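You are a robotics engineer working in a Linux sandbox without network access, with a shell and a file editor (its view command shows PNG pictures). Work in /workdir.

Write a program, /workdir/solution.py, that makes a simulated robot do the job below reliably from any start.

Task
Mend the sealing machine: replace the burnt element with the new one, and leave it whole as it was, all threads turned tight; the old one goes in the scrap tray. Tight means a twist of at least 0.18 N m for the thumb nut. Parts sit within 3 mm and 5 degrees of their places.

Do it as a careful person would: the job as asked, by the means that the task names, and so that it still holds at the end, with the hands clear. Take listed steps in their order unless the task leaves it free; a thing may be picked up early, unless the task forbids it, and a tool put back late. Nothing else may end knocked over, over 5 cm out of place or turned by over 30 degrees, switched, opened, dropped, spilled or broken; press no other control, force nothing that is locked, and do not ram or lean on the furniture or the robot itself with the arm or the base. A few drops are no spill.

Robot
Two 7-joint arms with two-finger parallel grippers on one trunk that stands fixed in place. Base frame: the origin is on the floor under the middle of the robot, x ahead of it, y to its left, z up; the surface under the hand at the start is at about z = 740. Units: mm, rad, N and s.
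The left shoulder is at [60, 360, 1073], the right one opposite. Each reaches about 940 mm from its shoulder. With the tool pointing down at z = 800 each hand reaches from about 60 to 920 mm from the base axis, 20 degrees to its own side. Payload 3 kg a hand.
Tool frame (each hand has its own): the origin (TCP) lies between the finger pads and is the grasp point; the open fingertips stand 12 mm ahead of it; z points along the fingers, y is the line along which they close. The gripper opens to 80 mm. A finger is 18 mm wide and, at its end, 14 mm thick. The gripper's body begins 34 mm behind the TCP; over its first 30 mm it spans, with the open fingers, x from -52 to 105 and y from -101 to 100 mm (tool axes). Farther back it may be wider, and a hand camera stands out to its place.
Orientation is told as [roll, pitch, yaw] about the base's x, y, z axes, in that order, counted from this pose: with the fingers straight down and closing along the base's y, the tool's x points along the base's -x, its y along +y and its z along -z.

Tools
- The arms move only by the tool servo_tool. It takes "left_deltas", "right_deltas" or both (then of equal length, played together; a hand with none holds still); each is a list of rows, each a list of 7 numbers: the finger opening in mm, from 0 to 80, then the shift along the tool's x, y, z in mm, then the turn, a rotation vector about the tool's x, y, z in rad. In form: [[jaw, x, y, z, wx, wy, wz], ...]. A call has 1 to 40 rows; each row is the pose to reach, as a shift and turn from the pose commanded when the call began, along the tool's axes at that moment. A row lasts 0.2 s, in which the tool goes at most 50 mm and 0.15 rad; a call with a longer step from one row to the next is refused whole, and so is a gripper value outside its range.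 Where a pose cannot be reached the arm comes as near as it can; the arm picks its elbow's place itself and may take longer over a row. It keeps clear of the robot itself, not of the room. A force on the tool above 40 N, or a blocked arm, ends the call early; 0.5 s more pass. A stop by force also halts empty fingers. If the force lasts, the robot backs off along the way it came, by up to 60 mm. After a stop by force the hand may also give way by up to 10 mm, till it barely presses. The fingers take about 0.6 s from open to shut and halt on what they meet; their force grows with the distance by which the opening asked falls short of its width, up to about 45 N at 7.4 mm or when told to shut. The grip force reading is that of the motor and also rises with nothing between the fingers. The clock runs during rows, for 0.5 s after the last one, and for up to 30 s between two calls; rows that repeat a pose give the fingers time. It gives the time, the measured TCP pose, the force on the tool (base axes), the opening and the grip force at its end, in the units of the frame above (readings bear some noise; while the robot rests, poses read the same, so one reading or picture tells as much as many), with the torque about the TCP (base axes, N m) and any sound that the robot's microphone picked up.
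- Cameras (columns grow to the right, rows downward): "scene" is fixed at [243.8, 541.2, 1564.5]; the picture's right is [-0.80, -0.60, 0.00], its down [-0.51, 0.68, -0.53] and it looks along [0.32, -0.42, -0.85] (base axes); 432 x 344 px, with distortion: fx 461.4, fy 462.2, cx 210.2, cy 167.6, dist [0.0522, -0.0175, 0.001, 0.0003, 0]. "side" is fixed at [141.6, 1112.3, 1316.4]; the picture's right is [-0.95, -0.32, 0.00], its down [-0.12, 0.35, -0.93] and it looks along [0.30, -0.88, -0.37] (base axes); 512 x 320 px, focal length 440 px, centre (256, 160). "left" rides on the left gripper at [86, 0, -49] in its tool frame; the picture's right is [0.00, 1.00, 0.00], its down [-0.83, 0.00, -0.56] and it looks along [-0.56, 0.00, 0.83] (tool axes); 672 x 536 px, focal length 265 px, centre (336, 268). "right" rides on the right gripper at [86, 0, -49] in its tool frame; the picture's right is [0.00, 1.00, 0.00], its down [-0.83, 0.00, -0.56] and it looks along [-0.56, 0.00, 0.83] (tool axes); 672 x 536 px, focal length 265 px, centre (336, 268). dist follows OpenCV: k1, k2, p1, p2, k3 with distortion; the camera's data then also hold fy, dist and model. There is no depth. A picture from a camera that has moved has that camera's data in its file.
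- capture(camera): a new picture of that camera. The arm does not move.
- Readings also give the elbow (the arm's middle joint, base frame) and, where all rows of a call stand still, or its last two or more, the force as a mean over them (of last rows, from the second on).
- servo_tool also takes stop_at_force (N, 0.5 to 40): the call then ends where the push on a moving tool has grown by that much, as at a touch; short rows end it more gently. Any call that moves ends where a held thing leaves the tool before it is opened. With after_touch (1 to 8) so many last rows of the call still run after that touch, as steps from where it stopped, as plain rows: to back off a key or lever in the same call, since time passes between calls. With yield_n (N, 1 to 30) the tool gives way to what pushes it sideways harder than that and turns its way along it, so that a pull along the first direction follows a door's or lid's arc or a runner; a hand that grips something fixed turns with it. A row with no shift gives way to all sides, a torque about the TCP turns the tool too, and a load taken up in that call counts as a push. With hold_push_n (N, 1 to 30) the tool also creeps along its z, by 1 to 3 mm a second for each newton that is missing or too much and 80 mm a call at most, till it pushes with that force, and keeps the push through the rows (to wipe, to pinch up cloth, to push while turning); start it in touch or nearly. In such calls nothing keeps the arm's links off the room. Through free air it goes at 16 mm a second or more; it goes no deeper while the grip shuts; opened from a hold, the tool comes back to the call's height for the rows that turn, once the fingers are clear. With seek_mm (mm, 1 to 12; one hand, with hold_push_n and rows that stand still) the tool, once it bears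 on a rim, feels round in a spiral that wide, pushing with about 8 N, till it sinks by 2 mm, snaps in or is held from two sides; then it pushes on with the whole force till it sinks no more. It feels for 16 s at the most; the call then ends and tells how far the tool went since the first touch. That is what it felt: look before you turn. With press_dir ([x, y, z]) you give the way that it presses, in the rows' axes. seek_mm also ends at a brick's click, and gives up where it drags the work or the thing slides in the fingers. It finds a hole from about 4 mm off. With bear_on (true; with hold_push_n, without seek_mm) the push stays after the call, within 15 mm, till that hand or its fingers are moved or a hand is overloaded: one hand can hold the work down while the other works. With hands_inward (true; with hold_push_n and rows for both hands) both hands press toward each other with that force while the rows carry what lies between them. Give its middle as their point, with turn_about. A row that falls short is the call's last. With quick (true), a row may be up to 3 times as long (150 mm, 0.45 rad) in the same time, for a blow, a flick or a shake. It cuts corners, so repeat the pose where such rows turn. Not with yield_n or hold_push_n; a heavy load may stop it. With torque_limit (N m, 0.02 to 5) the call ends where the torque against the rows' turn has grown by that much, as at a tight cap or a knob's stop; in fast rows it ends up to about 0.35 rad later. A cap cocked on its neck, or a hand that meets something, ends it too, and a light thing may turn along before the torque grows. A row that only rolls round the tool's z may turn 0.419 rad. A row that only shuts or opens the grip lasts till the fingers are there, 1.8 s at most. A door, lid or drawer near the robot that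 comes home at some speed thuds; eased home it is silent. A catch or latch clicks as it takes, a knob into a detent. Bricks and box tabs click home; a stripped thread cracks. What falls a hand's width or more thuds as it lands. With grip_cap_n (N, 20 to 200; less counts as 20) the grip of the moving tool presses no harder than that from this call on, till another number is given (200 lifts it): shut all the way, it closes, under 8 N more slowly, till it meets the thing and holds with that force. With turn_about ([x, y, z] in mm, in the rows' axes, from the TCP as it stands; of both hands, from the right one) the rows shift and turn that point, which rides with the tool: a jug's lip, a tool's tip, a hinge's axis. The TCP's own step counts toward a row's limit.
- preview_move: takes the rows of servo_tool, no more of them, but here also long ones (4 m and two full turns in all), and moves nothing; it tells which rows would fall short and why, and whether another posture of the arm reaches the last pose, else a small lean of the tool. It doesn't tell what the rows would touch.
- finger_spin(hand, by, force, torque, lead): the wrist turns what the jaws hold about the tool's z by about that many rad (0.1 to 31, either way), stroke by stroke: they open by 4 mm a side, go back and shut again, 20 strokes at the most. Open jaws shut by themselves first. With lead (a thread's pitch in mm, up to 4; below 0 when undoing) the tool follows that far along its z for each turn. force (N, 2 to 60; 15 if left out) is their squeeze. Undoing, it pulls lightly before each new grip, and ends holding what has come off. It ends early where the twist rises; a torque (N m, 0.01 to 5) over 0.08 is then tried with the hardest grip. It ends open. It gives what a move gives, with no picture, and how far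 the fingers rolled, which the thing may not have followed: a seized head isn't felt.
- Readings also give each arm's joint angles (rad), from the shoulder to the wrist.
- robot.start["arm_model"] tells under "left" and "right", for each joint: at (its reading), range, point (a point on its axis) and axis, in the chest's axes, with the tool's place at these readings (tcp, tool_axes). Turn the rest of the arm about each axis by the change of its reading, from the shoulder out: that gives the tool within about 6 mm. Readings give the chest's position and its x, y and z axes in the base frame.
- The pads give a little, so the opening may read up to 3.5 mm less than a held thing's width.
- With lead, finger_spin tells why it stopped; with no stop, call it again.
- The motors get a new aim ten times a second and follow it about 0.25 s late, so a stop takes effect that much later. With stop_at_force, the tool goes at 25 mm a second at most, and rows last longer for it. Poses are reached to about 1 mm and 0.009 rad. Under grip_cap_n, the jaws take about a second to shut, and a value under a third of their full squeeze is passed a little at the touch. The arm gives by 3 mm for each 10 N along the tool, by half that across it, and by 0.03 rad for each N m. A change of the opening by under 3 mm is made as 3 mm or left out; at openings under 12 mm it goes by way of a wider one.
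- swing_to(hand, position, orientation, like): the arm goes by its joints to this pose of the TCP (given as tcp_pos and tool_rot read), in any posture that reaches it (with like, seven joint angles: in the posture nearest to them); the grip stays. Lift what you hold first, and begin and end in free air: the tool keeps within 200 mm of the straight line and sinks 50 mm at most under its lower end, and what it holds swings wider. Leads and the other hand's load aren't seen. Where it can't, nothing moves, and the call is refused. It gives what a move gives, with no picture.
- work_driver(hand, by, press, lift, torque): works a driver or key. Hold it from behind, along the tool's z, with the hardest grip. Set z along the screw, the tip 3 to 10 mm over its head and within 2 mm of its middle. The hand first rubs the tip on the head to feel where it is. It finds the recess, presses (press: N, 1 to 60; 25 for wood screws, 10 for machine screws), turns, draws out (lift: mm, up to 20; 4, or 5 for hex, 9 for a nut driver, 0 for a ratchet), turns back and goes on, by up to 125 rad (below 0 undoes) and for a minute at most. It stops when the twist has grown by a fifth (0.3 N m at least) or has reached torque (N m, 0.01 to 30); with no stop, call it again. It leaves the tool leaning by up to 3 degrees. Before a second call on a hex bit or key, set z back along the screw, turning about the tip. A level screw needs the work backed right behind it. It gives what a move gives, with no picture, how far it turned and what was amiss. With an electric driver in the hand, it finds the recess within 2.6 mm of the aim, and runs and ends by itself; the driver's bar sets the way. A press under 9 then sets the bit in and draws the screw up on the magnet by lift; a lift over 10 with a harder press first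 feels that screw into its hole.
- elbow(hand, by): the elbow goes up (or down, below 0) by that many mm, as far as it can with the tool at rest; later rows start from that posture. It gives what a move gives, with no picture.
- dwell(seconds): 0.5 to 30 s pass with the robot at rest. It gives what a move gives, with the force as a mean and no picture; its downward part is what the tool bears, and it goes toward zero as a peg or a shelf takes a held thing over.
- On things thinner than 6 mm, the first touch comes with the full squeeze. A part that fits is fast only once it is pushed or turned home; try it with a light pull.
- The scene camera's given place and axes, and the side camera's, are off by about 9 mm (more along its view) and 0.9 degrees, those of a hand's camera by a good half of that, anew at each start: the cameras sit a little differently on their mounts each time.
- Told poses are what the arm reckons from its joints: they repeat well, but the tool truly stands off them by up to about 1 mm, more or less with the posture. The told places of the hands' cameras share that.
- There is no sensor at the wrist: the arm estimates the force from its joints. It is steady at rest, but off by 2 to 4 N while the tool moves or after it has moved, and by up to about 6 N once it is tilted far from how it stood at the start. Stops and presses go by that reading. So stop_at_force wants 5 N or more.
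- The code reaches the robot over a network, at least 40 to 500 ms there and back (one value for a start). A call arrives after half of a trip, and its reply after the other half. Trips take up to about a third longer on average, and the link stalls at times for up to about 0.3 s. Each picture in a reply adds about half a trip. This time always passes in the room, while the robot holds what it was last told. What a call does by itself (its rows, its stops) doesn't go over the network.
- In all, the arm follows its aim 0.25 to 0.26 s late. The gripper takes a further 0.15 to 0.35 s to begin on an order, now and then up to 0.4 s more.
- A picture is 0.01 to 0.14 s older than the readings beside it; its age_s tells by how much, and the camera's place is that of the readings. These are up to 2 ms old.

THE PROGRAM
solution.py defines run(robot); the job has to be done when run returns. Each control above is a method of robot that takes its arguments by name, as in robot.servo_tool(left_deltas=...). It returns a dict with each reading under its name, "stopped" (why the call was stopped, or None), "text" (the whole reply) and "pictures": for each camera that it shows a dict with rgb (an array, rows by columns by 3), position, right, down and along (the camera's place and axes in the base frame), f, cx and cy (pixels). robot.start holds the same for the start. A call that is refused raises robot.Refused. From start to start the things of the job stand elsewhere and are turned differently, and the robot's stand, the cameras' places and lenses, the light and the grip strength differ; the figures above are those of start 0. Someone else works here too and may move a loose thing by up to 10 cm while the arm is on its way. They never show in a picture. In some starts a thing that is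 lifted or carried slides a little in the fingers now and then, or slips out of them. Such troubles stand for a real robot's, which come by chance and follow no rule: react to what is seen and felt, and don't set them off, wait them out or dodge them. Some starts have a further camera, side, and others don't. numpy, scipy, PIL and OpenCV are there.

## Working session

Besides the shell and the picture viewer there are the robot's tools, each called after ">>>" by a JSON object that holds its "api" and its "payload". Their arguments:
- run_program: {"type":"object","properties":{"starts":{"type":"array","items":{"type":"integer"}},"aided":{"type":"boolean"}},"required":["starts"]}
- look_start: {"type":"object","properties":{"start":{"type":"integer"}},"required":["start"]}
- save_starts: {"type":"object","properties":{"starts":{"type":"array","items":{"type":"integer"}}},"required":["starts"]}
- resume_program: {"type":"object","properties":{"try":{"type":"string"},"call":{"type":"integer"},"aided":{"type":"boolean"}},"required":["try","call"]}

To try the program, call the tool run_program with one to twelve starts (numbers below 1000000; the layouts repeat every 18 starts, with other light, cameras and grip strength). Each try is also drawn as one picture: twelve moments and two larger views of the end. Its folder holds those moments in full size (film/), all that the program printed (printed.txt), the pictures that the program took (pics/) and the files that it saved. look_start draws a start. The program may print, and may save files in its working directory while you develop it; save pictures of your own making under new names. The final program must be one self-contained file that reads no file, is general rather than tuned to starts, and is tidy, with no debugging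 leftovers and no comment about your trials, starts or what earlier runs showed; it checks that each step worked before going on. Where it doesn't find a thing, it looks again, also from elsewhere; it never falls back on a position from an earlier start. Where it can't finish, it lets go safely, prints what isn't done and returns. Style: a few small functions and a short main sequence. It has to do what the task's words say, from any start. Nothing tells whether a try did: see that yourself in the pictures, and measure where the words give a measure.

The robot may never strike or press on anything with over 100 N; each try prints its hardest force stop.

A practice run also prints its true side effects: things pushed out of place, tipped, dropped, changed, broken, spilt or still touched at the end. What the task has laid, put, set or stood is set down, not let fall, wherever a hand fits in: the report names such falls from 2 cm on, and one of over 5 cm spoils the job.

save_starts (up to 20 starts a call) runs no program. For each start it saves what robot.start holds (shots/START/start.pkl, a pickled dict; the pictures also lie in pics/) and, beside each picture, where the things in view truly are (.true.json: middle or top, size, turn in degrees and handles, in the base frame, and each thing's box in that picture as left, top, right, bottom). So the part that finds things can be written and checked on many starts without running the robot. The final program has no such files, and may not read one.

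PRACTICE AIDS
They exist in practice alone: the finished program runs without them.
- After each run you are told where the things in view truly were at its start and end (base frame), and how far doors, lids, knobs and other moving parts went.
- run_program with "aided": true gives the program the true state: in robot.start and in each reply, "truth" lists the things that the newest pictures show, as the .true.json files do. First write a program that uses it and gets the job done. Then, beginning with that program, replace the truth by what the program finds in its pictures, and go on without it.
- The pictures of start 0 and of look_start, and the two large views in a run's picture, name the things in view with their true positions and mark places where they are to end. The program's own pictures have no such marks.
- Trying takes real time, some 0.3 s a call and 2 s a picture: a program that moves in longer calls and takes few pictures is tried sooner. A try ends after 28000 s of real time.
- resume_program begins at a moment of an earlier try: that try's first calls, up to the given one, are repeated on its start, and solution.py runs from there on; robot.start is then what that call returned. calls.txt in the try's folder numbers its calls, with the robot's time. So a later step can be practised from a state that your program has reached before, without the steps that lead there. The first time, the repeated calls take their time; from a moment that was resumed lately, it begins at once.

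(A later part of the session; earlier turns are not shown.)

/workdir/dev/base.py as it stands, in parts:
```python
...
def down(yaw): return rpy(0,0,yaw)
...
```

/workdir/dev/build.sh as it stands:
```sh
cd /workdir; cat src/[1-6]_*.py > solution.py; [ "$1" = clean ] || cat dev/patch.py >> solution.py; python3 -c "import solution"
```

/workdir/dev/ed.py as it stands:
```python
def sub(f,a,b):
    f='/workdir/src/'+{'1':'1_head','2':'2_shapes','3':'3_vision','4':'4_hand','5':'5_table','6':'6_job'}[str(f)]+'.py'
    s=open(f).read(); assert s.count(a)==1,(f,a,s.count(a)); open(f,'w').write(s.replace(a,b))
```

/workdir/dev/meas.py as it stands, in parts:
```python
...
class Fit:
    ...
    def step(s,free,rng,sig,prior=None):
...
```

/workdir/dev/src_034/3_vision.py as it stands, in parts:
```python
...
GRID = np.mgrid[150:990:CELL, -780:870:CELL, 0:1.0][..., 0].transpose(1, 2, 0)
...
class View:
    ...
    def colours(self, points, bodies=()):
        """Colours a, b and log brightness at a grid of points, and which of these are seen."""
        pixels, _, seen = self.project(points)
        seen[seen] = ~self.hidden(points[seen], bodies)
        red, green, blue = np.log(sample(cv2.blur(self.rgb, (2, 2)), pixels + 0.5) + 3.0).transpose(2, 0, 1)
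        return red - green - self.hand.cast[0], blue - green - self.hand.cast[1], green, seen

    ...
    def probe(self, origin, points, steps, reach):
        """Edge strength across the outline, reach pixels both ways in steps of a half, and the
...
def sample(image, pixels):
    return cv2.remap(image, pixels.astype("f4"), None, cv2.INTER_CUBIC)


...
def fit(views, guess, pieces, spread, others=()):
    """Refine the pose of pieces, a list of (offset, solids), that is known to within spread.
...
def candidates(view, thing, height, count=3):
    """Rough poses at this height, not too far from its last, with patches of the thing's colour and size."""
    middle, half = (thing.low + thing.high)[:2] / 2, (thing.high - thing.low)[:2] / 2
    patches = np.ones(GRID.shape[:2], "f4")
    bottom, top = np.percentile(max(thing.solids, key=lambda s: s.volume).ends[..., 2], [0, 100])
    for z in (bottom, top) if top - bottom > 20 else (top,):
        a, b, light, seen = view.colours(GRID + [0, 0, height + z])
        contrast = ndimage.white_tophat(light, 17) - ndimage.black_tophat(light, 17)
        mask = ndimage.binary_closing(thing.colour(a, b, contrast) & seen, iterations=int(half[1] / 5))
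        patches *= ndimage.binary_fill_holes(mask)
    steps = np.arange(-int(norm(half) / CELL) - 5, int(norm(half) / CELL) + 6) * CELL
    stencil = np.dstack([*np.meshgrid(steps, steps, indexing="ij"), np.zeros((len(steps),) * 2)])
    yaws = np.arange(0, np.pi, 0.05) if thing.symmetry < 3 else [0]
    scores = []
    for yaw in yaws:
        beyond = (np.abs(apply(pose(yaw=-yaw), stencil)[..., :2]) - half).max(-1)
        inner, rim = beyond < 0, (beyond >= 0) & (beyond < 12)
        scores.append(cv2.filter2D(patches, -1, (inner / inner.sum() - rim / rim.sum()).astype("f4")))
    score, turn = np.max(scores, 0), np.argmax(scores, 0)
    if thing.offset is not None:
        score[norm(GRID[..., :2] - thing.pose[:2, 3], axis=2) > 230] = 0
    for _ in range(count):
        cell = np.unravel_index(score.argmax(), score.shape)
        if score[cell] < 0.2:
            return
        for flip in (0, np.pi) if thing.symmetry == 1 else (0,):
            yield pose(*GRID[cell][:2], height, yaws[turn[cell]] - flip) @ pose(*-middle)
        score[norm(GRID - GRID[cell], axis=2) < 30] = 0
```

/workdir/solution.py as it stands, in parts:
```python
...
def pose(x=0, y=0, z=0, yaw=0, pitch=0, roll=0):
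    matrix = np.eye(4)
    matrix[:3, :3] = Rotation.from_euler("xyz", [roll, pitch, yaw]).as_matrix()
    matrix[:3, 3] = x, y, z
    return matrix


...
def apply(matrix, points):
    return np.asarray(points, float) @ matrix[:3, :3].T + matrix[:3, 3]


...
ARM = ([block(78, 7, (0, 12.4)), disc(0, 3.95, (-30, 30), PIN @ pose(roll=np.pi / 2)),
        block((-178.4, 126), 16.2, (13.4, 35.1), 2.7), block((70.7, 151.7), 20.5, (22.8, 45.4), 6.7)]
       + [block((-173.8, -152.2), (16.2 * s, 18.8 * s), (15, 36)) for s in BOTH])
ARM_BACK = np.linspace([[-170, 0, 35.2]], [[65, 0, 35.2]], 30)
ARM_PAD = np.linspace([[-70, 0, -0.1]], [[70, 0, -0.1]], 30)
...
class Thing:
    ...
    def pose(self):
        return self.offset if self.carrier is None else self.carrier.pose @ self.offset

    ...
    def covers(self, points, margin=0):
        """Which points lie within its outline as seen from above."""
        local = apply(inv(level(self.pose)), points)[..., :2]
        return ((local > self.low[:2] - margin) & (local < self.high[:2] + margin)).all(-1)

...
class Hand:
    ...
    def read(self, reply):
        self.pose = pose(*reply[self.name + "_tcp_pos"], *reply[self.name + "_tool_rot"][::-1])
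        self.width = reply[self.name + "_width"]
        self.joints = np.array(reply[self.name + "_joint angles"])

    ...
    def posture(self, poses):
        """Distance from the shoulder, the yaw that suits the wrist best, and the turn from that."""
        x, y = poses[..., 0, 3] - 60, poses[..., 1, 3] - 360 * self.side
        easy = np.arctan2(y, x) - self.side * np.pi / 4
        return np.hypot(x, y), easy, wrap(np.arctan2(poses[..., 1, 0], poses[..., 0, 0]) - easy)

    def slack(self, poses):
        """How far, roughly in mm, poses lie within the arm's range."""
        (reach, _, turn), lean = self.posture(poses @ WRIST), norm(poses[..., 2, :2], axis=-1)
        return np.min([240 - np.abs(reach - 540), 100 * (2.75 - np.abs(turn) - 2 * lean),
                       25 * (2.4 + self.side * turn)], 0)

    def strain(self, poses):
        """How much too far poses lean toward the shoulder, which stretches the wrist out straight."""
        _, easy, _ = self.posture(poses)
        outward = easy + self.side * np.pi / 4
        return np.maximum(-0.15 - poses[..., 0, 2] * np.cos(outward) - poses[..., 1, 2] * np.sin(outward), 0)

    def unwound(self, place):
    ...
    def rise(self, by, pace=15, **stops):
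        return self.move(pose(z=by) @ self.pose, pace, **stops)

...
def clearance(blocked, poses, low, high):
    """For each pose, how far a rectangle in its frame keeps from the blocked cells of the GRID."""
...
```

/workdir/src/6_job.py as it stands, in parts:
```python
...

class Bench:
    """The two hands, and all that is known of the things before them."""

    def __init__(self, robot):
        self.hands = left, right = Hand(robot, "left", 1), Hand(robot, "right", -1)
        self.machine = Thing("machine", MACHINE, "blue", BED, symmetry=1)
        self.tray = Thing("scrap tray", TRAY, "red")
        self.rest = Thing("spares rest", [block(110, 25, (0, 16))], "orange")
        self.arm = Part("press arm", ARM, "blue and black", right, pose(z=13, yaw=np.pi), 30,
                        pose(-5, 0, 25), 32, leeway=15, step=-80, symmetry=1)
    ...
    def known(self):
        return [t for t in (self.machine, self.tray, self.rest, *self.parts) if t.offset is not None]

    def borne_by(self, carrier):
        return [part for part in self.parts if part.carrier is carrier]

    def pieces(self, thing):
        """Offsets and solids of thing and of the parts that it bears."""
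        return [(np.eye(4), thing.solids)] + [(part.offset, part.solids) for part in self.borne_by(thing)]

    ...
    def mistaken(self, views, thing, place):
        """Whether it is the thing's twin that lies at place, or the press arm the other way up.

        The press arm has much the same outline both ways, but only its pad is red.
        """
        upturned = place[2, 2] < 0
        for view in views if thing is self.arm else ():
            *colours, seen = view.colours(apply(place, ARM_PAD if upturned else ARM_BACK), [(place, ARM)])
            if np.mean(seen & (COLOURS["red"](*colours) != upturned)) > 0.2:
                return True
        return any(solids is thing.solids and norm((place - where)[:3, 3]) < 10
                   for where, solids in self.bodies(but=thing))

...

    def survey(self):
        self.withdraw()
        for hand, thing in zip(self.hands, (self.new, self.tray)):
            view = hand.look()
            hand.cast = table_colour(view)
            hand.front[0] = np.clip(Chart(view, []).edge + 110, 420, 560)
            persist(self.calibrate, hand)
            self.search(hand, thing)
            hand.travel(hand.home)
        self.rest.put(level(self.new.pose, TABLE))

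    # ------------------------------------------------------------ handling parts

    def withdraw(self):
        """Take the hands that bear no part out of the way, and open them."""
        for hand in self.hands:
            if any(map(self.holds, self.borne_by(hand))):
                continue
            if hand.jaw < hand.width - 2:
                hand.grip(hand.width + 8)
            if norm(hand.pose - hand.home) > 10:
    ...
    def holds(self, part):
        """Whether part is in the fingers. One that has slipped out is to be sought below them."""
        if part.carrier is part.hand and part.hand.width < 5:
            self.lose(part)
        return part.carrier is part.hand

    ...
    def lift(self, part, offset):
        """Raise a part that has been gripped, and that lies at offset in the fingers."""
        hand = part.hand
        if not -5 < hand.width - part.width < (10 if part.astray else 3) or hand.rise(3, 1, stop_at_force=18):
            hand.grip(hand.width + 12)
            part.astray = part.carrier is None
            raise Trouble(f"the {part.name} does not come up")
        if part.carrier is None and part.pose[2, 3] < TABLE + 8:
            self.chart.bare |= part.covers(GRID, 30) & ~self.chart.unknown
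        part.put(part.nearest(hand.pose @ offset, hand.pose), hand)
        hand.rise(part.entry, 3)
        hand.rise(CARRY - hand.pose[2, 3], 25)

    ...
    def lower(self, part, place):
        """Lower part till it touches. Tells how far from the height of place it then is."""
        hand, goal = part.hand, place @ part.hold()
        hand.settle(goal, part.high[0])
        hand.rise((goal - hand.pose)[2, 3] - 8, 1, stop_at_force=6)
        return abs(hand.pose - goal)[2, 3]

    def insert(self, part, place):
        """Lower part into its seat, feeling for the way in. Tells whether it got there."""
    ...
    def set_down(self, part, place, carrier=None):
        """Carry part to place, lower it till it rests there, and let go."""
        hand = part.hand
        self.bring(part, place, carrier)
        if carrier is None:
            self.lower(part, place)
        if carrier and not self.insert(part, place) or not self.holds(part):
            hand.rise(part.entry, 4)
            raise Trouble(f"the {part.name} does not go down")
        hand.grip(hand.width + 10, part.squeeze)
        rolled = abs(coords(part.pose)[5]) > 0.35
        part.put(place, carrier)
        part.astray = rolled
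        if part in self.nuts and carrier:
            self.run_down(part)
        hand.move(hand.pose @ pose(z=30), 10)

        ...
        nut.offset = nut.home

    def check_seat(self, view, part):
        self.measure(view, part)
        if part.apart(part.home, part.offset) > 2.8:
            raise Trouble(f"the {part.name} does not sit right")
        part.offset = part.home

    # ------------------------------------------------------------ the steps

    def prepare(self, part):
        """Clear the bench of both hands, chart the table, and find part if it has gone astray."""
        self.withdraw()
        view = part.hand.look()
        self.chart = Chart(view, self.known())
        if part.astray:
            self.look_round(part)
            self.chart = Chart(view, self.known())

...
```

```bash
cd /workdir; grep -v "FIT v.* s20" runs/036_start38/log.txt | sed -n '/FALLEN/,$p' | cut -c1-200 | head -48; cp -r src dev/src_036
```

```text
## FALLEN True press arm v10 644.1 -362.4 760.6 | 56 -46 3136 true [([645.0, -362.0, 760.0], -177.0, 178)] 96s
== take press arm c35 t1548 cpu108
  c36 t1580 r n7  [551.6, -249.8, 900.1] [0.93, 0.003, -0.002] w 80.0 F [-1.1, -1.1, -0.4] Tz 0.17 j3 0.161 ey -339 
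  c37 t1582 r n9  [551.1, -249.7, 899.9] [0.054, 0.002, -0.002] w 80.0 F [-3.4, -0.2, -0.1] Tz 0.1 j3 0.086 ey -336 
  c38 t1584 r n5  [494.9, -371.4, 900.1] [0.056, 0.0, 0.0] w 80.0 F [-1.7, 1.3, -0.7] Tz 0.06 j3 -0.024 ey -362 
  c39 t1585 r n3  [495.6, -370.4, 879.8] [0.056, 0.0, 0.0] w 75.9 F [-3.5, 0.8, 1.3] Tz 0.15 j3 -0.023 ey -362 
  c40 t1586 r n5  [494.8, -370.4, 821.7] [0.056, 0.0, 0.0] w 75.9 F [-4.4, 0.4, 1.0] Tz 0.15 j3 -0.019 ey -362 
  c41 t1592 r n25 {'stop_at_force': 8} [494.9, -370.8, 754.0] [0.056, 0.0, 0.0] w 75.9 F [-2.5, -1.7, 0.6] Tz 0.04 j3 -0.026 ey -359 
  c42 t1594 r n2 {'grip_cap_n': 20} [494.8, -370.8, 754.1] [0.056, 0.0, -0.001] w 59.8 F [-2.0, -1.7, 0.7] Tz 0.0 j3 -0.03 ey -358 
  c43 t1596 r n7  [494.9, -371.0, 800.1] [0.056, 0.0, -0.001] w 59.8 F [-3.3, 0.7, -2.5] Tz 0.02 j3 -0.051 ey -358 
  c44 t1602 r n29  [534.7, -369.3, 1067.1] [0.056, -0.003, 0.005] w 59.8 F [-1.9, -1.2, -0.9] Tz -0.08 j3 -0.063 ey -365 
  c45 t1607 r n20  [705.3, -359.7, 1040.8] [0.056, 0.002, -0.002] w 59.8 F [-2.9, -0.5, 1.4] Tz 0.14 j3 -0.052 ey -356 
  c46 t1610 r n13  [798.6, -353.5, 991.8] [0.056, 0.002, 0.0] w 59.8 F [-3.5, 1.6, -1.9] Tz 0.09 j3 -0.044 ey -353 
  c47 t1613 r n11  [844.5, -351.4, 924.3] [0.056, 0.002, 0.0] w 59.8 F [-3.2, 1.4, 1.6] Tz 0.04 j3 -0.038 ey -353 
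  c48 t1616 r n16  [816.0, -353.2, 788.7] [0.054, -0.007, 0.0] w 59.8 F [-1.9, -0.5, -0.5] Tz -0.06 j3 -0.031 ey -353 
  c49 t1620 r n14 {'stop_at_force': 6} [815.6, -352.5, 769.6] [0.056, 0.0, 0.005] w 59.8 F [-2.8, -0.4, 1.2] Tz 0.07 j3 -0.028 ey -353 X stopped in row 13 (right hand): the force on the tool changed b
  c50 t1621 r n2 {'grip_cap_n': 200} [815.4, -352.4, 768.7] [0.056, 0.0, 0.005] w 75.9 F [-2.7, -0.8, 0.3] Tz 0.1 j3 -0.028 ey -353 
  c51 t1624 r n11  [815.5, -352.3, 900.2] [0.056, 0.0, 0.005] w 75.9 F [-2.3, -1.4, 0.4] Tz -0.01 j3 -0.031 ey -354 
  c52 t1626 r n9  [550.6, -250.2, 900.0] [0.056, 0.0, 0.005] w 75.9 F [-3.4, 0.1, 0.4] Tz 0.03 j3 0.021 ey -333 
  c53 t1632 r n26  [551.0, -249.7, 899.7] [-3.085, 0.0, 0.0] w 75.9 F [-1.4, -1.4, 1.1] Tz 0.07 j3 0.302 ey -346 
  c54 t1633 r swing [550.9, -249.9, 900.2] j3 0.066 ey -335 
  c55 t1635 r n7  [736.8, -356.8, 899.5] [-3.085, 0.0, 0.0] w 75.9 F [-2.0, -1.8, 1.0] Tz 0.1 j3 -0.035 ey -354 
LOOK v13 c56 right 735.5 -357.4 899.5 | -3087 2 0
   FIT v13 press arm s3 q0.55 at 654.8 -361.7 740.0 | -3082 -0 0  d -3.0 -0.1 0.0 | 4 -0 0
   FIT v13 press arm s3 q0.59 at 654.7 -361.8 740.8 | -3081 -7 0  d -0.0 0.0 0.0 | 0 -0 0
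   FIT v13 press arm s4 q0.63 at 653.9 -361.6 737.9 | -3079 -29 1  d 0.7 -0.3 -2.9 | 2 -22 1
  c57 t1638 r n3  [740.9, -356.4, 900.3] [-3.077, 0.001, 0.0] w 75.9 F [-2.4, -0.1, 1.6] Tz -0.02 j3 -0.031 ey -355 
LOOK v14 c58 right 739.5 -357.1 900.5 | -3079 2 0
   FIT v14 press arm s3 q0.54 at 654.4 -361.9 740.8 | -3081 -7 0  d 0.2 0.1 0.0 | 1 -0 0
   FIT v14 press arm s3 q0.55 at 654.5 -361.9 741.0 | -3081 -7 1  d -0.1 0.0 0.0 | 0 0 0
   FIT v14 press arm s4 q0.55 at 654.5 -361.9 741.0 | -3081 -7 2  d -0.1 0.0 0.1 | 0 0 1
  c59 t1641 r n4  [660.6, -360.7, 880.1] [-3.077, 0.0, 0.0] w 52.0 F [-4.1, -1.6, 1.6] Tz -0.02 j3 -0.061 ey -353 
  c60 t1642 r n5  [659.9, -361.9, 821.4] [-3.086, -0.002, 0.0] w 52.0 F [-0.2, -2.9, 0.7] Tz 0.15 j3 -0.045 ey -354 
LOOK v15 c61 right 658.6 -362.7 821.4 | -3087 -2 0
   FIT v15 press arm s0 q0.82 at 654.5 -361.8 740.5 | -3081 -8 1  d -0.0 -0.1 -0.5 | -0 -1 0
  c62 t1647 r n21 {'stop_at_force': 8} [660.9, -360.7, 765.9] [-3.077, -0.003, 0.0] w 52.0 F [-2.0, -0.3, 0.8] Tz 0.11 j3 -0.049 ey -351 
LOOK v16 c63 right 659.6 -361.2 766.3 | -3079 -2 0
   FIT v16 press arm s0 q0.84 at 654.5 -361.6 740.2 | -3081 -7 1  d 0.0 -0.2 -0.3 | 0 0 0
  c64 t1649 r n2 {'grip_cap_n': 200} [660.9, -360.8, 766.1] [-3.079, -0.002, 0.0] w 32.0 F [-2.8, -0.9, 2.6] Tz 0.05 j3 -0.049 ey -351 
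  c65 t1651 r n6 {'stop_at_force': 18} [660.6, -360.4, 767.4] [-3.077, -0.002, 0.0] w 32.0 F [-0.6, -0.2, -1.1] Tz 0.09 j3 -0.049 ey -351 
  c66 t1654 r n13  [660.9, -360.1, 799.2] [-3.077, -0.002, 0.0] w 32.0 F [-2.7, -0.2, -5.5] Tz -0.09 j3 -0.047 ey -352 
  c67 t1656 r n7  [661.1, -360.0, 899.2] [-3.077, -0.002, 0.0] w 32.0 F [-2.8, -1.4, -1.8] Tz 0.03 j3 -0.038 ey -356 
   -> take right 6.4 0.0 -25.9 | 0 0 0
== set_down press arm c67 t1656 cpu112
  c68 t1659 r n6  [551.0, -250.1, 900.1] [-3.077, -0.002, 0.0] w 32.0 F [-0.9, 0.7, -1.4] Tz 0.17 j3 0.047 ey -334 
  c69 t1664 r n26  [551.1, -249.8, 900.3] [0.007, 0.0, 0.004] w 32.0 F [-2.9, -0.2, -0.5] Tz 0.13 j3 -0.257 ey -320 
  c70 t1666 r swing [551.2, -250.0, 899.6] j3 -0.04 ey -330 
  c71 t1668 r n8  [732.9, -393.2, 900.2] [0.009, 0.0, 0.004] w 32.0 F [-2.1, 0.9, -1.7] Tz 0.1 j3 -0.063 ey -364 
```

```bash
cd /workdir; sh dev/build.sh clean; awk 'length>105{print FILENAME": "FNR": "length": "$0}' src/*.py; python3 -m pyflakes solution.py 2>&1 | head; for w in $(grep -oE "^[A-Z_]+(, [A-Z_]+)* =" solution.py | tr -d '=,' ); do n=$(grep -cw $w solution.py); [ $n -lt 2 ] && echo unused $w; done; for w in $(grep -oE "def [a-z_]+" solution.py | cut -c5- | sort -u); do n=$(grep -cw $w solution.py); [ $n -lt 2 ] && echo unusedf $w; done; wc solution.py
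```

```text
src/3_vision.py: 51: 108:         red, green, blue = np.log(sample(cv2.blur(self.rgb, (2, 2)), pixels + 0.5) + 3.0).transpose(2, 0, 1)
src/3_vision.py: 136: 114:         probes = [view.probe(place, points, steps, reach) for view, points, steps in outlines if len(points) > 11]
src/3_vision.py: 151: 109:     """Rough poses at this height, not too far from its last, with patches of the thing's colour and size."""
src/4_hand.py: 50: 109:         return np.maximum(-0.15 - poses[..., 0, 2] * np.cos(outward) - poses[..., 1, 2] * np.sin(outward), 0)
src/4_hand.py: 131: 106:         poses = [pose(z=-depth * s) @ self.pose @ pose(yaw=0.018 * np.sin(6 * np.pi * s)) for s in shares]
src/5_table.py: 41: 108:             if thing.carrier is not hand and not thing.astray and thing.pose[2, 3] + thing.high[2] > lowest:
src/5_table.py: 74: 108:         costs += np.abs(hand.posture(poses)[2]) + 20 * hand.strain(poses) + 1000 * (hand.slack(poses) < -40)
src/5_table.py: 93: 107:         room = np.min([self.room(hand, poses) for poses in (grips, holds, on_the_way, places @ part.stand)]
src/6_job.py: 66: 106:         return [(np.eye(4), thing.solids)] + [(part.offset, part.solids) for part in self.borne_by(thing)]
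src/6_job.py: 71: 106:         return [(thing.pose, thing.solids) for thing in self.known() if but not in (thing, thing.carrier)]
src/6_job.py: 89: 106:             *colours, seen = view.colours(apply(place, ARM_PAD if upturned else ARM_BACK), [(place, ARM)])
src/6_job.py: 101: 111:         return not any(other.covers(place[:3, 3]) for other in (self.machine, self.tray) if other is not thing)
src/6_job.py: 209: 109:             sights = [inv(v.camera) @ fit([v], machine.pose, self.pieces(machine), spread)[0] for v in views]
src/6_job.py: 292: 110:         if not -5 < hand.width - part.width < (10 if part.astray else 3) or hand.rise(3, 1, stop_at_force=18):
src/6_job.py: 472: 106:                 part.grip = max((pose(x, 0, 14.5) for x in (0, 30, -30, 65)), key=lambda g: room(g).max())
src/6_job.py: 526: 106:         print(f"Stopped: {trouble}. Not done:", ", ".join(f"{s.__name__} the {p.name}" for s, p in steps))
python3.13: No module named pyflakes
 1205  7247 58983 solution.py
```

```bash
cd /workdir; cat > /tmp/e.py <<'E'
exec(open('/workdir/dev/ed.py').read())
sub(3,'''        red, green, blue = np.log(sample(cv2.blur(self.rgb, (2, 2)), pixels + 0.5) + 3.0).transpose(2, 0, 1)
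''','''        red, green, blue = np.log(sample(cv2.blur(self.rgb, (2, 2)), pixels + 0.5) + 3.0).T.mT
'''.replace('.T.mT','.transpose(2, 0, 1)').replace("        red, green, blue = np.log(sample(cv2.blur(self.rgb, (2, 2)), pixels + 0.5) + 3.0)","        rgb = sample(cv2.blur(self.rgb, (2, 2)), pixels + 0.5)\n        red, green, blue = np.log(rgb + 3.0)"))
sub(3,'''        probes = [view.probe(place, points, steps, reach) for view, points, steps in outlines if len(points) > 11]
''','''        probes = [view.probe(place, points, steps, reach)
                  for view, points, steps in outlines if len(points) > 11]
''')
sub(3,'''    """Rough poses at this height, not too far from its last, with patches of the thing's colour and size."""''',
'''    """Rough poses at this height, near the thing's last, with patches of its colour and size."""''')
sub(3,'''        score[norm(GRID - GRID[cell], axis=2) < 30] = 0

''','''        score[norm(GRID - GRID[cell], axis=2) < 30] = 0
''')
sub(4,'''        _, easy, _ = self.posture(poses)
        outward = easy + self.side * np.pi / 4
        return np.maximum(-0.15 - poses[..., 0, 2] * np.cos(outward) - poses[..., 1, 2] * np.sin(outward), 0)
''','''        outward = self.posture(poses)[1] + self.side * np.pi / 4
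        lean = poses[..., 0, 2] * np.cos(outward) + poses[..., 1, 2] * np.sin(outward)
        return np.maximum(-0.15 - lean, 0)
''')
sub(4,'''        poses = [pose(z=-depth * s) @ self.pose @ pose(yaw=0.018 * np.sin(6 * np.pi * s)) for s in shares]
''','''        poses = [pose(z=-depth * share) @ self.pose @ pose(yaw=0.018 * np.sin(6 * np.pi * share))
                 for share in shares]
''')
sub(5,'''            if thing.carrier is not hand and not thing.astray and thing.pose[2, 3] + thing.high[2] > lowest:
''','''            standing = thing.carrier is not hand and not thing.astray
            if standing and thing.pose[2, 3] + thing.high[2] > lowest:
''')
sub(5,'''        costs += np.abs(hand.posture(poses)[2]) + 20 * hand.strain(poses) + 1000 * (hand.slack(poses) < -40)
''','''        costs += np.abs(hand.posture(poses)[2]) + 20 * hand.strain(poses)
        costs += 1000 * (hand.slack(poses) < -40)
''')
sub(5,'''        room = np.min([self.room(hand, poses) for poses in (grips, holds, on_the_way, places @ part.stand)]
                      + [clearance(taken, places, part.low, part.high) - 10], 0)
''','''        rooms = [self.room(hand, poses) for poses in (grips, holds, on_the_way, places @ part.stand)]
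        room = np.min([*rooms, clearance(taken, places, part.low, part.high) - 10], 0)
''')
sub(6,'''        return [(np.eye(4), thing.solids)] + [(part.offset, part.solids) for part in self.borne_by(thing)]

    # ------------------------------------------------------------ finding things

''','''        return [(np.eye(4), thing.solids), *((p.offset, p.solids) for p in self.borne_by(thing))]

''')
sub(6,'''        return [(thing.pose, thing.solids) for thing in self.known() if but not in (thing, thing.carrier)]
''','''        """Poses and solids of all that is known, but for one thing and what it bears."""
        return [(t.pose, t.solids) for t in self.known() if but not in (t, t.carrier)]
''')
sub(6,'''        for view in views if thing is self.arm else ():
            *colours, seen = view.colours(apply(place, ARM_PAD if upturned else ARM_BACK), [(place, ARM)])
''','''        top = apply(place, ARM_PAD if upturned else ARM_BACK)
        for view in views if thing is self.arm else ():
            *colours, seen = view.colours(top, [(place, ARM)])
''')
sub(6,'''        return not any(other.covers(place[:3, 3]) for other in (self.machine, self.tray) if other is not thing)
''','''        return not any(other.covers(place[:3, 3]) for other in {self.machine, self.tray} - {thing})
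''')
sub(6,'''            sights = [inv(v.camera) @ fit([v], machine.pose, self.pieces(machine), spread)[0] for v in views]
''','''            sights = [inv(view.camera) @ fit([view], machine.pose, self.pieces(machine), spread)[0]
                      for view in views]
''')
sub(6,'''        hand = part.hand
        if not -5 < hand.width - part.width < (10 if part.astray else 3) or hand.rise(3, 1, stop_at_force=18):
''','''        hand = part.hand
        gripped = -5 < hand.width - part.width < (10 if part.astray else 3)
        if not gripped or hand.rise(3, 1, stop_at_force=18):
''')
sub(6,'''                part.grip = max((pose(x, 0, 14.5) for x in (0, 30, -30, 65)), key=lambda g: room(g).max())
''','''                grips = [pose(x, 0, 14.5) for x in (0, 30, -30, 65)]
                part.grip = max(grips, key=lambda grip: room(grip).max())
''')
sub(6,'''        print(f"Stopped: {trouble}. Not done:", ", ".join(f"{s.__name__} the {p.name}" for s, p in steps))
''','''        left = ", ".join(f"{step.__name__} the {part.name}" for step, part in steps)
        print(f"Stopped: {trouble}. Not done: {left}.")
''')
sub(6,'''        if carrier is None:
            self.lower(part, place)
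        if carrier and not self.insert(part, place) or not self.holds(part):
''','''        rests = self.insert(part, place) if carrier else self.lower(part, place) is not None
        if not (rests and self.holds(part)):
'''.replace('''        rests = self.insert(part, place) if carrier else self.lower(part, place) is not None
        if not (rests and self.holds(part)):
''','''        if carrier is None:
            self.lower(part, place)
        jammed = carrier is not None and not self.insert(part, place)
        if jammed or not self.holds(part):
'''))
# three layers instead of one long class
s=open('/workdir/src/6_job.py').read()
a=s.index('    def survey(self):'); b=s.index('    # ------------------------------------------------------------ handling parts')
survey=s[a:b]
sub(6,survey+'    # ------------------------------------------------------------ handling parts\n','''
class Handling(Scene):
    """Ways of taking parts up and setting them down."""
''')
sub(6,'''    # ------------------------------------------------------------ the steps

''','''
class Bench(Handling):
    """The steps of the job. Each checks its result, and can be begun anew after trouble."""

'''+survey.replace("    def survey(self):\n",'    def survey(self):\n        """Calibrate both cameras on the machine, and find the new element and the tray."""\n'))
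sub(6,'''class Bench:
''','''class Scene:
''')
E
python3 /tmp/e.py && sh dev/build.sh && cat dev/xf.py >> solution.py && python3 -c "import solution" && awk 'length>105{print FILENAME": "FNR": "length}' src/*.py; sed -n '/^class Handling/,+6p;/^class Bench/,+22p' src/6_job.py; sed -n '45,55p' src/3_vision.py
```

```text
class Handling(Scene):
    """Ways of taking parts up and setting them down."""

    def withdraw(self):
        """Take the hands that bear no part out of the way, and open them."""
        for hand in self.hands:
            if any(map(self.holds, self.borne_by(hand))):
class Bench(Handling):
    """The steps of the job. Each checks its result, and can be begun anew after trouble."""

    def survey(self):
        """Calibrate both cameras on the machine, and find the new element and the tray."""
        self.withdraw()
        for hand, thing in zip(self.hands, (self.new, self.tray)):
            view = hand.look()
            hand.cast = table_colour(view)
            hand.front[0] = np.clip(Chart(view, []).edge + 110, 420, 560)
            persist(self.calibrate, hand)
            self.search(hand, thing)
            hand.travel(hand.home)
        self.rest.put(level(self.new.pose, TABLE))

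    def prepare(self, part):
        """Clear the bench of both hands, chart the table, and find part if it has gone astray."""
        self.withdraw()
        view = part.hand.look()
        self.chart = Chart(view, self.known())
        if part.astray:
            self.look_round(part)
            self.chart = Chart(view, self.known())
        return hidden

    def colours(self, points, bodies=()):
        """Colours a, b and log brightness at a grid of points, and which of these are seen."""
        pixels, _, seen = self.project(points)
        seen[seen] = ~self.hidden(points[seen], bodies)
        rgb = sample(cv2.blur(self.rgb, (2, 2)), pixels + 0.5)
        red, green, blue = np.log(rgb + 3.0).transpose(2, 0, 1)
        return red - green - self.hand.cast[0], blue - green - self.hand.cast[1], green, seen

    def outline(self, bodies, others):
```

>>> {"api": "run_program", "payload": {"starts": [44,45,46,47,48,49,50,51,52,53], "aided": true}}

```text
start 44: the program ran to its end; ended at 1741 s after 652 calls; force stops 1, the hardest at 40 N; side effects: none; picture: runs/037_start44/film.png
truly, at the start (base frame, mm): sealing machine middle [471.0, 30.0, 795.0], turned -122.0 degrees; new element middle [564.0, 287.0, 760.0], turned 7.0 degrees; tape cover middle [486.0, 44.0, 804.0], turned -122.0 degrees; clamp frame middle [486.0, 44.0, 805.0], turned -122.0 degrees; press arm middle [479.0, 33.0, 834.0], turned -122.0 degrees; thumb nut middle [548.0, 143.0, 809.0], turned -122.0 degrees; thumb nut middle [424.0, -55.0, 809.0], turned -122.0 degrees; burnt element middle [486.0, 44.0, 802.0], turned -122.0 degrees; scrap tray top [511.0, -275.0, 744.0], turned 60.0 degrees; scrap tray middle [511.0, -275.0, 752.0], turned -120.0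 degrees; spares rest middle [564.0, 287.0, 748.0], turned -83.0 degrees; leaflet middle [825.0, 89.0, 873.0], turned -91.0 degrees
truly, at the end (base frame, mm): sealing machine middle [471.0, 30.0, 795.0], turned -122.0 degrees; new element middle [487.0, 43.0, 802.0], turned -122.0 degrees; tape cover middle [488.0, 43.0, 804.0], turned -122.0 degrees; clamp frame middle [488.0, 44.0, 805.0], turned -122.0 degrees; press arm middle [480.0, 32.0, 834.0], turned -122.0 degrees; thumb nut middle [549.0, 142.0, 809.0], turned -35.0 degrees; burnt element middle [512.0, -275.0, 748.0], turned 150.0 degrees; scrap tray top [511.0, -275.0, 744.0], turned 60.0 degrees; scrap tray middle [511.0, -275.0, 752.0], turned -120.0 degrees; spares rest middle [564.0, 287.0, 748.0], turned -83.0 degrees
Trying again: a part slipped out of the left hand.

start 45: the program ran to its end; ended at 1428 s after 612 calls; force stops 0; side effects: none; picture: runs/037_start45/film.png
truly, at the start (base frame, mm): sealing machine middle [354.0, 21.0, 795.0], turned -90.0 degrees; new element middle [391.0, 347.0, 760.0], turned -17.0 degrees; tape cover middle [360.0, 41.0, 804.0], turned -90.0 degrees; clamp frame middle [360.0, 41.0, 805.0], turned -90.0 degrees; press arm middle [360.0, 28.0, 834.0], turned -90.0 degrees; thumb nut middle [360.0, 158.0, 809.0], turned -90.0 degrees; thumb nut middle [360.0, -76.0, 809.0], turned -90.0 degrees; burnt element middle [360.0, 41.0, 802.0], turned -90.0 degrees; scrap tray top [440.0, -237.0, 744.0], turned 95.0 degrees; leaflet middle [738.0, 32.0, 873.0], turned -79.0 degrees; scrap tray middle [440.0, -237.0, 752.0], turned -85.0 degrees; spares rest middle [391.0, 347.0, 748.0], turned -107.0 degrees
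truly, at the end (base frame, mm): sealing machine middle [355.0, 21.0, 795.0], turned -91.0 degrees; new element middle [362.0, 41.0, 802.0], turned -91.0 degrees; tape cover middle [362.0, 40.0, 804.0], turned -91.0 degrees; clamp frame middle [362.0, 41.0, 805.0], turned -91.0 degrees; press arm middle [362.0, 27.0, 834.0], turned -91.0 degrees; thumb nut middle [362.0, 158.0, 809.0], turned 55.0 degrees; thumb nut middle [359.0, -76.0, 808.0], turned 148.0 degrees; burnt element middle [442.0, -240.0, 748.0], turned -176.0 degrees; scrap tray top [440.0, -237.0, 744.0], turned 95.0 degrees; spares rest middle [391.0, 347.0, 748.0], turned -107.0 degrees; scrap tray middle [440.0, -237.0, 752.0], turned -85.0 degrees

start 46: the program ran to its end; ended at 1871 s after 743 calls; force stops 6, the hardest at 40 N; side effects: none; picture: runs/037_start46/film.png
truly, at the start (base frame, mm): sealing machine middle [664.0, 33.0, 795.0], turned -102.0 degrees; new element middle [522.0, 291.0, 760.0], turned -25.0 degrees; tape cover middle [674.0, 51.0, 804.0], turned -102.0 degrees; clamp frame middle [674.0, 51.0, 805.0], turned -102.0 degrees; press arm middle [672.0, 38.0, 834.0], turned -102.0 degrees; thumb nut middle [698.0, 166.0, 809.0], turned -102.0 degrees; thumb nut middle [651.0, -64.0, 809.0], turned -102.0 degrees; burnt element middle [674.0, 51.0, 802.0], turned -102.0 degrees; scrap tray top [583.0, -291.0, 744.0], turned 107.0 degrees; scrap tray middle [583.0, -291.0, 752.0], turned -73.0 degrees; spares rest middle [522.0, 291.0, 748.0], turned -115.0 degrees; leaflet middle [874.0, 84.0, 873.0], turned -88.0 degrees
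truly, at the end (base frame, mm): sealing machine middle [663.0, 33.0, 795.0], turned -102.0 degrees; new element middle [674.0, 51.0, 802.0], turned -102.0 degrees; tape cover middle [675.0, 54.0, 804.0], turned -102.0 degrees; clamp frame middle [674.0, 52.0, 805.0], turned -102.0 degrees; press arm middle [737.0, -448.0, 760.0], turned -144.0 degrees; thumb nut middle [697.0, 166.0, 809.0], turned 54.0 degrees; thumb nut middle [650.0, -63.0, 808.0], turned -103.0 degrees; burnt element middle [583.0, -291.0, 748.0], turned -163.0 degrees; scrap tray top [583.0, -291.0, 744.0], turned 107.0 degrees; spares rest middle [522.0, 291.0, 748.0], turned -115.0 degrees; scrap tray middle [583.0, -291.0, 752.0], turned -73.0 degrees
Trying again: the tape cover does not sit right.
Trying again: the press arm is not where it was.
Trying again: the press arm is not seen clearly.
Trying again: the right hand did not get through.
Trying again: the right hand did not get through.
Trying again: the right hand did not get through.
Trying again: the right hand did not get through.
Trying again: the right hand did not get through.
Trying again: the right hand did not get through.
Trying again: the right hand did not get through.
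Stopped: the right hand did not get through. Not done: refit the press arm.

start 47: the program ran to its end; ended at 1622 s after 563 calls; force stops 1, the hardest at 40 N; side effects: none; picture: runs/037_start47/film.png
truly, at the start (base frame, mm): sealing machine middle [478.0, 46.0, 795.0], turned -101.0 degrees; new element middle [500.0, 321.0, 760.0], turned 10.0 degrees; tape cover middle [488.0, 65.0, 804.0], turned -101.0 degrees; clamp frame middle [488.0, 65.0, 805.0], turned -101.0 degrees; press arm middle [485.0, 52.0, 834.0], turned -101.0 degrees; thumb nut middle [509.0, 180.0, 809.0], turned -101.0 degrees; thumb nut middle [466.0, -50.0, 809.0], turned -101.0 degrees; burnt element middle [488.0, 65.0, 802.0], turned -101.0 degrees; scrap tray top [515.0, -300.0, 744.0], turned 72.0 degrees; scrap tray middle [515.0, -300.0, 752.0], turned -108.0 degrees; spares rest middle [500.0, 321.0, 748.0], turned -80.0 degrees; leaflet middle [834.0, -22.0, 873.0], turned -90.0 degrees
truly, at the end (base frame, mm): sealing machine middle [478.0, 47.0, 795.0], turned -101.0 degrees; new element middle [487.0, 66.0, 802.0], turned -101.0 degrees; tape cover middle [687.0, 274.0, 746.0], turned 71.0 degrees; clamp frame middle [426.0, 588.0, 745.0], turned -84.0 degrees; press arm middle [750.0, -396.0, 763.0], turned -143.0 degrees; thumb nut middle [413.0, 391.0, 746.0], turned 95.0 degrees; thumb nut middle [444.0, -411.0, 746.0], turned -1.0 degrees; burnt element middle [518.0, -302.0, 748.0], turned 162.0 degrees; scrap tray top [515.0, -300.0, 744.0], turned 72.0 degrees; spares rest middle [500.0, 321.0, 748.0], turned -80.0 degrees; scrap tray middle [515.0, -300.0, 752.0], turned -108.0 degrees
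Trying again: the tape cover is not where it was.
Trying again: a part slipped out of the left hand.
Trying again: a part slipped out of the left hand.
Trying again: the tape cover does not come up.
Trying again: the fingers missed the pin of the tape cover.
Trying again: the fingers missed the pin of the tape cover.
Trying again: the fingers missed the pin of the tape cover.
Trying again: the fingers missed the pin of the tape cover.
Trying again: the fingers missed the pin of the tape cover.
Stopped: the fingers missed the pin of the tape cover. Not done: refit the tape cover, refit the clamp frame, refit the thumb nut, refit the thumb nut, tighten the thumb nut, tighten the thumb nut, refit the press arm.

start 48: the program ran to its end; ended at 2142 s after 747 calls; force stops 1, the hardest at 40 N; side effects: none; picture: runs/037_start48/film.png
truly, at the start (base frame, mm): sealing machine middle [574.0, 4.0, 795.0], turned -113.0 degrees; new element middle [599.0, 348.0, 760.0], turned 14.0 degrees; tape cover middle [588.0, 20.0, 804.0], turned -113.0 degrees; clamp frame middle [588.0, 20.0, 805.0], turned -113.0 degrees; press arm middle [583.0, 8.0, 834.0], turned -113.0 degrees; thumb nut middle [633.0, 128.0, 809.0], turned -113.0 degrees; thumb nut middle [543.0, -88.0, 809.0], turned -113.0 degrees; burnt element middle [588.0, 20.0, 802.0], turned -113.0 degrees; scrap tray top [595.0, -250.0, 744.0], turned 89.0 degrees; scrap tray middle [595.0, -250.0, 752.0], turned -91.0 degrees; spares rest middle [599.0, 348.0, 748.0], turned -76.0 degrees
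truly, at the end (base frame, mm): sealing machine middle [575.0, 4.0, 795.0], turned -113.0 degrees; new element middle [589.0, 20.0, 802.0], turned -113.0 degrees; tape cover middle [589.0, 19.0, 804.0], turned -113.0 degrees; clamp frame middle [589.0, 20.0, 805.0], turned -113.0 degrees; press arm middle [718.0, -461.0, 760.0], turned -179.0 degrees; thumb nut middle [634.0, 127.0, 809.0], turned 57.0 degrees; thumb nut middle [543.0, -88.0, 808.0], turned -62.0 degrees; burnt element middle [598.0, -251.0, 748.0], turned 179.0 degrees; scrap tray top [595.0, -250.0, 744.0], turned 89.0 degrees; spares rest middle [599.0, 348.0, 748.0], turned -76.0 degrees; scrap tray middle [595.0, -250.0, 752.0], turned -91.0 degrees
Trying again: the press arm does not sit right.
Trying again: a part slipped out of the right hand.
Trying again: the press arm is not where it was.
Trying again: the press arm is not to be seen.
Trying again: the right hand did not get through.
Trying again: the right hand did not get through.
Trying again: the right hand did not get through.
Trying again: the right hand did not get through.
Trying again: the right hand did not get through.
Stopped: the right hand did not get through. Not done: refit the press arm.

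start 49: the program ran to its end; ended at 1370 s after 572 calls; force stops 0; side effects: none; picture: runs/037_start49/film.png
truly, at the start (base frame, mm): sealing machine middle [542.0, 6.0, 795.0], turned -57.0 degrees; new element middle [555.0, 320.0, 760.0], turned 11.0 degrees; tape cover middle [537.0, 26.0, 804.0], turned -57.0 degrees; clamp frame middle [537.0, 26.0, 805.0], turned -57.0 degrees; press arm middle [544.0, 15.0, 834.0], turned -57.0 degrees; thumb nut middle [473.0, 124.0, 809.0], turned -57.0 degrees; thumb nut middle [600.0, -72.0, 809.0], turned -57.0 degrees; burnt element middle [537.0, 26.0, 802.0], turned -57.0 degrees; scrap tray top [507.0, -225.0, 744.0], turned 90.0 degrees; scrap tray middle [507.0, -225.0, 752.0], turned -90.0 degrees; leaflet middle [815.0, 125.0, 873.0], turned -99.0 degrees; spares rest middle [555.0, 320.0, 748.0], turned -79.0 degrees
truly, at the end (base frame, mm): sealing machine middle [543.0, 6.0, 795.0], turned -56.0 degrees; new element middle [537.0, 26.0, 802.0], turned -56.0 degrees; tape cover middle [537.0, 26.0, 804.0], turned -56.0 degrees; clamp frame middle [537.0, 27.0, 805.0], turned -56.0 degrees; press arm middle [544.0, 16.0, 834.0], turned -56.0 degrees; thumb nut middle [472.0, 123.0, 809.0], turned 35.0 degrees; thumb nut middle [601.0, -71.0, 808.0], turned 5.0 degrees; burnt element middle [496.0, -225.0, 748.0], turned -180.0 degrees; scrap tray top [507.0, -225.0, 744.0], turned 90.0 degrees; scrap tray middle [507.0, -225.0, 752.0], turned -90.0 degrees; spares rest middle [555.0, 320.0, 748.0], turned -79.0 degrees

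start 50: the program ran to its end; ended at 1521 s after 653 calls; force stops 1, the hardest at 40 N; side effects: none; picture: runs/037_start50/film.png
truly, at the start (base frame, mm): sealing machine middle [568.0, 13.0, 795.0], turned -87.0 degrees; new element middle [552.0, 357.0, 760.0], turned 15.0 degrees; tape cover middle [573.0, 33.0, 804.0], turned -87.0 degrees; clamp frame middle [573.0, 33.0, 805.0], turned -87.0 degrees; press arm middle [573.0, 20.0, 834.0], turned -87.0 degrees; thumb nut middle [566.0, 150.0, 809.0], turned -87.0 degrees; thumb nut middle [579.0, -83.0, 809.0], turned -87.0 degrees; scrap tray top [506.0, -242.0, 744.0], turned 91.0 degrees; leaflet middle [810.0, 47.0, 873.0], turned -102.0 degrees; scrap tray middle [506.0, -242.0, 752.0], turned -89.0 degrees; spares rest middle [552.0, 357.0, 748.0], turned -75.0 degrees
truly, at the end (base frame, mm): sealing machine middle [570.0, 16.0, 795.0], turned -87.0 degrees; new element middle [576.0, 37.0, 802.0], turned -87.0 degrees; tape cover middle [576.0, 38.0, 804.0], turned -87.0 degrees; clamp frame middle [576.0, 37.0, 805.0], turned -87.0 degrees; press arm middle [577.0, 23.0, 834.0], turned -87.0 degrees; thumb nut middle [568.0, 153.0, 809.0], turned 62.0 degrees; thumb nut middle [582.0, -80.0, 808.0], turned -37.0 degrees; burnt element middle [497.0, -244.0, 748.0], turned -178.0 degrees; scrap tray top [506.0, -242.0, 744.0], turned 91.0 degrees; scrap tray middle [506.0, -242.0, 752.0], turned -89.0 degrees; spares rest middle [552.0, 357.0, 748.0], turned -75.0 degrees
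Trying again: the tape cover is not where it was.
Trying again: the fingers did not get round the tape cover.

start 51: the program ran to its end; ended at 30 s after 14 calls; force stops 0; side effects: none; picture: runs/037_start51/film.png
truly, at the start (base frame, mm): sealing machine middle [635.0, 7.0, 795.0], turned -142.0 degrees; new element middle [608.0, 375.0, 760.0], turned 16.0 degrees; tape cover middle [655.0, 14.0, 804.0], turned -142.0 degrees; clamp frame middle [655.0, 14.0, 805.0], turned -142.0 degrees; press arm middle [645.0, 6.0, 834.0], turned -142.0 degrees; thumb nut middle [747.0, 87.0, 809.0], turned -142.0 degrees; thumb nut middle [563.0, -58.0, 809.0], turned -142.0 degrees; burnt element middle [655.0, 14.0, 802.0], turned -142.0 degrees; scrap tray top [638.0, -247.0, 744.0], turned 70.0 degrees; scrap tray middle [638.0, -247.0, 752.0], turned -110.0 degrees; spares rest middle [608.0, 375.0, 748.0], turned -74.0 degrees; leaflet middle [945.0, 39.0, 873.0], turned -101.0 degrees
truly, at the end (base frame, mm): sealing machine middle [635.0, 7.0, 795.0], turned -142.0 degrees; new element middle [608.0, 375.0, 760.0], turned 16.0 degrees; tape cover middle [655.0, 14.0, 804.0], turned -142.0 degrees; clamp frame middle [655.0, 14.0, 805.0], turned -142.0 degrees; press arm middle [645.0, 6.0, 834.0], turned -142.0 degrees; thumb nut middle [747.0, 87.0, 809.0], turned -142.0 degrees; thumb nut middle [563.0, -58.0, 809.0], turned -142.0 degrees; burnt element middle [655.0, 14.0, 802.0], turned -142.0 degrees; scrap tray top [638.0, -247.0, 744.0], turned 70.0 degrees; leaflet middle [945.0, 39.0, 873.0], turned -101.0 degrees; scrap tray middle [638.0, -247.0, 752.0], turned -110.0 degrees; spares rest middle [608.0,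 375.0, 748.0], turned -74.0 degrees
Stopped: row 1 steps farther than a row can; nothing moved. Not done: park the press arm, park the thumb nut, park the thumb nut, park the clamp frame, park the tape cover, scrap the burnt element, refit the new element, refit the tape cover, refit the clamp frame, refit the thumb nut, refit the thumb nut, tighten the thumb nut, tighten the thumb nut, refit the press arm.
The hands are not clear: row 1 steps farther than a row can; nothing moved.

start 52: the program ran to its end; ended at 1575 s after 643 calls; force stops 0; side effects: none; picture: runs/037_start52/film.png
truly, at the start (base frame, mm): sealing machine middle [626.0, 3.0, 795.0], turned -138.0 degrees; new element middle [648.0, 341.0, 760.0], turned -18.0 degrees; tape cover middle [645.0, 12.0, 804.0], turned -138.0 degrees; clamp frame middle [645.0, 12.0, 805.0], turned -138.0 degrees; press arm middle [635.0, 4.0, 834.0], turned -138.0 degrees; thumb nut middle [732.0, 90.0, 809.0], turned -138.0 degrees; thumb nut middle [558.0, -66.0, 809.0], turned -138.0 degrees; burnt element middle [645.0, 12.0, 802.0], turned -138.0 degrees; scrap tray top [620.0, -250.0, 744.0], turned 103.0 degrees; spares rest middle [648.0, 341.0, 748.0], turned -108.0 degrees; leaflet middle [909.0, 152.0, 873.0], turned -92.0 degrees; scrap tray middle [620.0, -250.0, 752.0], turned -77.0 degrees
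truly, at the end (base frame, mm): sealing machine middle [626.0, 4.0, 795.0], turned -139.0 degrees; new element middle [645.0, 13.0, 802.0], turned -139.0 degrees; tape cover middle [645.0, 13.0, 804.0], turned -139.0 degrees; clamp frame middle [646.0, 12.0, 805.0], turned -139.0 degrees; press arm middle [635.0, 4.0, 834.0], turned -139.0 degrees; thumb nut middle [734.0, 89.0, 809.0], turned 1.0 degrees; thumb nut middle [557.0, -64.0, 808.0], turned -145.0 degrees; burnt element middle [622.0, -250.0, 748.0], turned -167.0 degrees; scrap tray top [620.0, -250.0, 744.0], turned 103.0 degrees; scrap tray middle [620.0, -250.0, 752.0], turned -77.0 degrees
Trying again: a part slipped out of the right hand.
Trying again: the tape cover does not sit right.

start 53: the program ran to its end; ended at 1129 s after 460 calls; force stops 0; side effects: none; picture: runs/037_start53/film.png
truly, at the start (base frame, mm): sealing machine middle [469.0, -8.0, 795.0], turned -101.0 degrees; new element middle [479.0, 366.0, 760.0], turned -13.0 degrees; tape cover middle [479.0, 10.0, 804.0], turned -101.0 degrees; clamp frame middle [479.0, 10.0, 805.0], turned -101.0 degrees; press arm middle [477.0, -2.0, 834.0], turned -101.0 degrees; thumb nut middle [502.0, 125.0, 809.0], turned -101.0 degrees; thumb nut middle [456.0, -104.0, 809.0], turned -101.0 degrees; burnt element middle [479.0, 10.0, 802.0], turned -101.0 degrees; scrap tray top [548.0, -251.0, 744.0], turned 90.0 degrees; scrap tray middle [548.0, -251.0, 752.0], turned -90.0 degrees; leaflet middle [810.0, 45.0, 873.0], turned -74.0 degrees; spares rest middle [479.0, 366.0, 748.0], turned -103.0 degrees
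truly, at the end (base frame, mm): sealing machine middle [469.0, -8.0, 795.0], turned -102.0 degrees; new element middle [450.0, 212.0, 747.0], turned -36.0 degrees; tape cover middle [666.0, 340.0, 746.0], turned -63.0 degrees; clamp frame middle [433.0, 592.0, 745.0], turned -86.0 degrees; press arm middle [606.0, -399.0, 763.0], turned -178.0 degrees; thumb nut middle [454.0, 281.0, 746.0], turned 83.0 degrees; thumb nut middle [626.0, -145.0, 746.0], turned -18.0 degrees; burnt element middle [549.0, -252.0, 748.0], turned 180.0 degrees; scrap tray top [548.0, -251.0, 744.0], turned 90.0 degrees; spares rest middle [479.0, 366.0, 748.0], turned -103.0 degrees; scrap tray middle [548.0, -251.0, 752.0], turned -90.0 degrees
Trying again: a part slipped out of the right hand.
Trying again: a part slipped out of the left hand.
Trying again: the fingers cannot get at the new element.
Trying again: the fingers cannot get at the new element.
Trying again: the fingers cannot get at the new element.
Trying again: the fingers cannot get at the new element.
Trying again: the fingers cannot get at the new element.
Trying again: the fingers cannot get at the new element.
Trying again: the fingers cannot get at the new element.
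Trying again: the fingers cannot get at the new element.
Stopped: the fingers cannot get at the new element. Not done: refit the new element, refit the tape cover, refit the clamp frame, refit the thumb nut, refit the thumb nut, tighten the thumb nut, tighten the thumb nut, refit the press arm.
```

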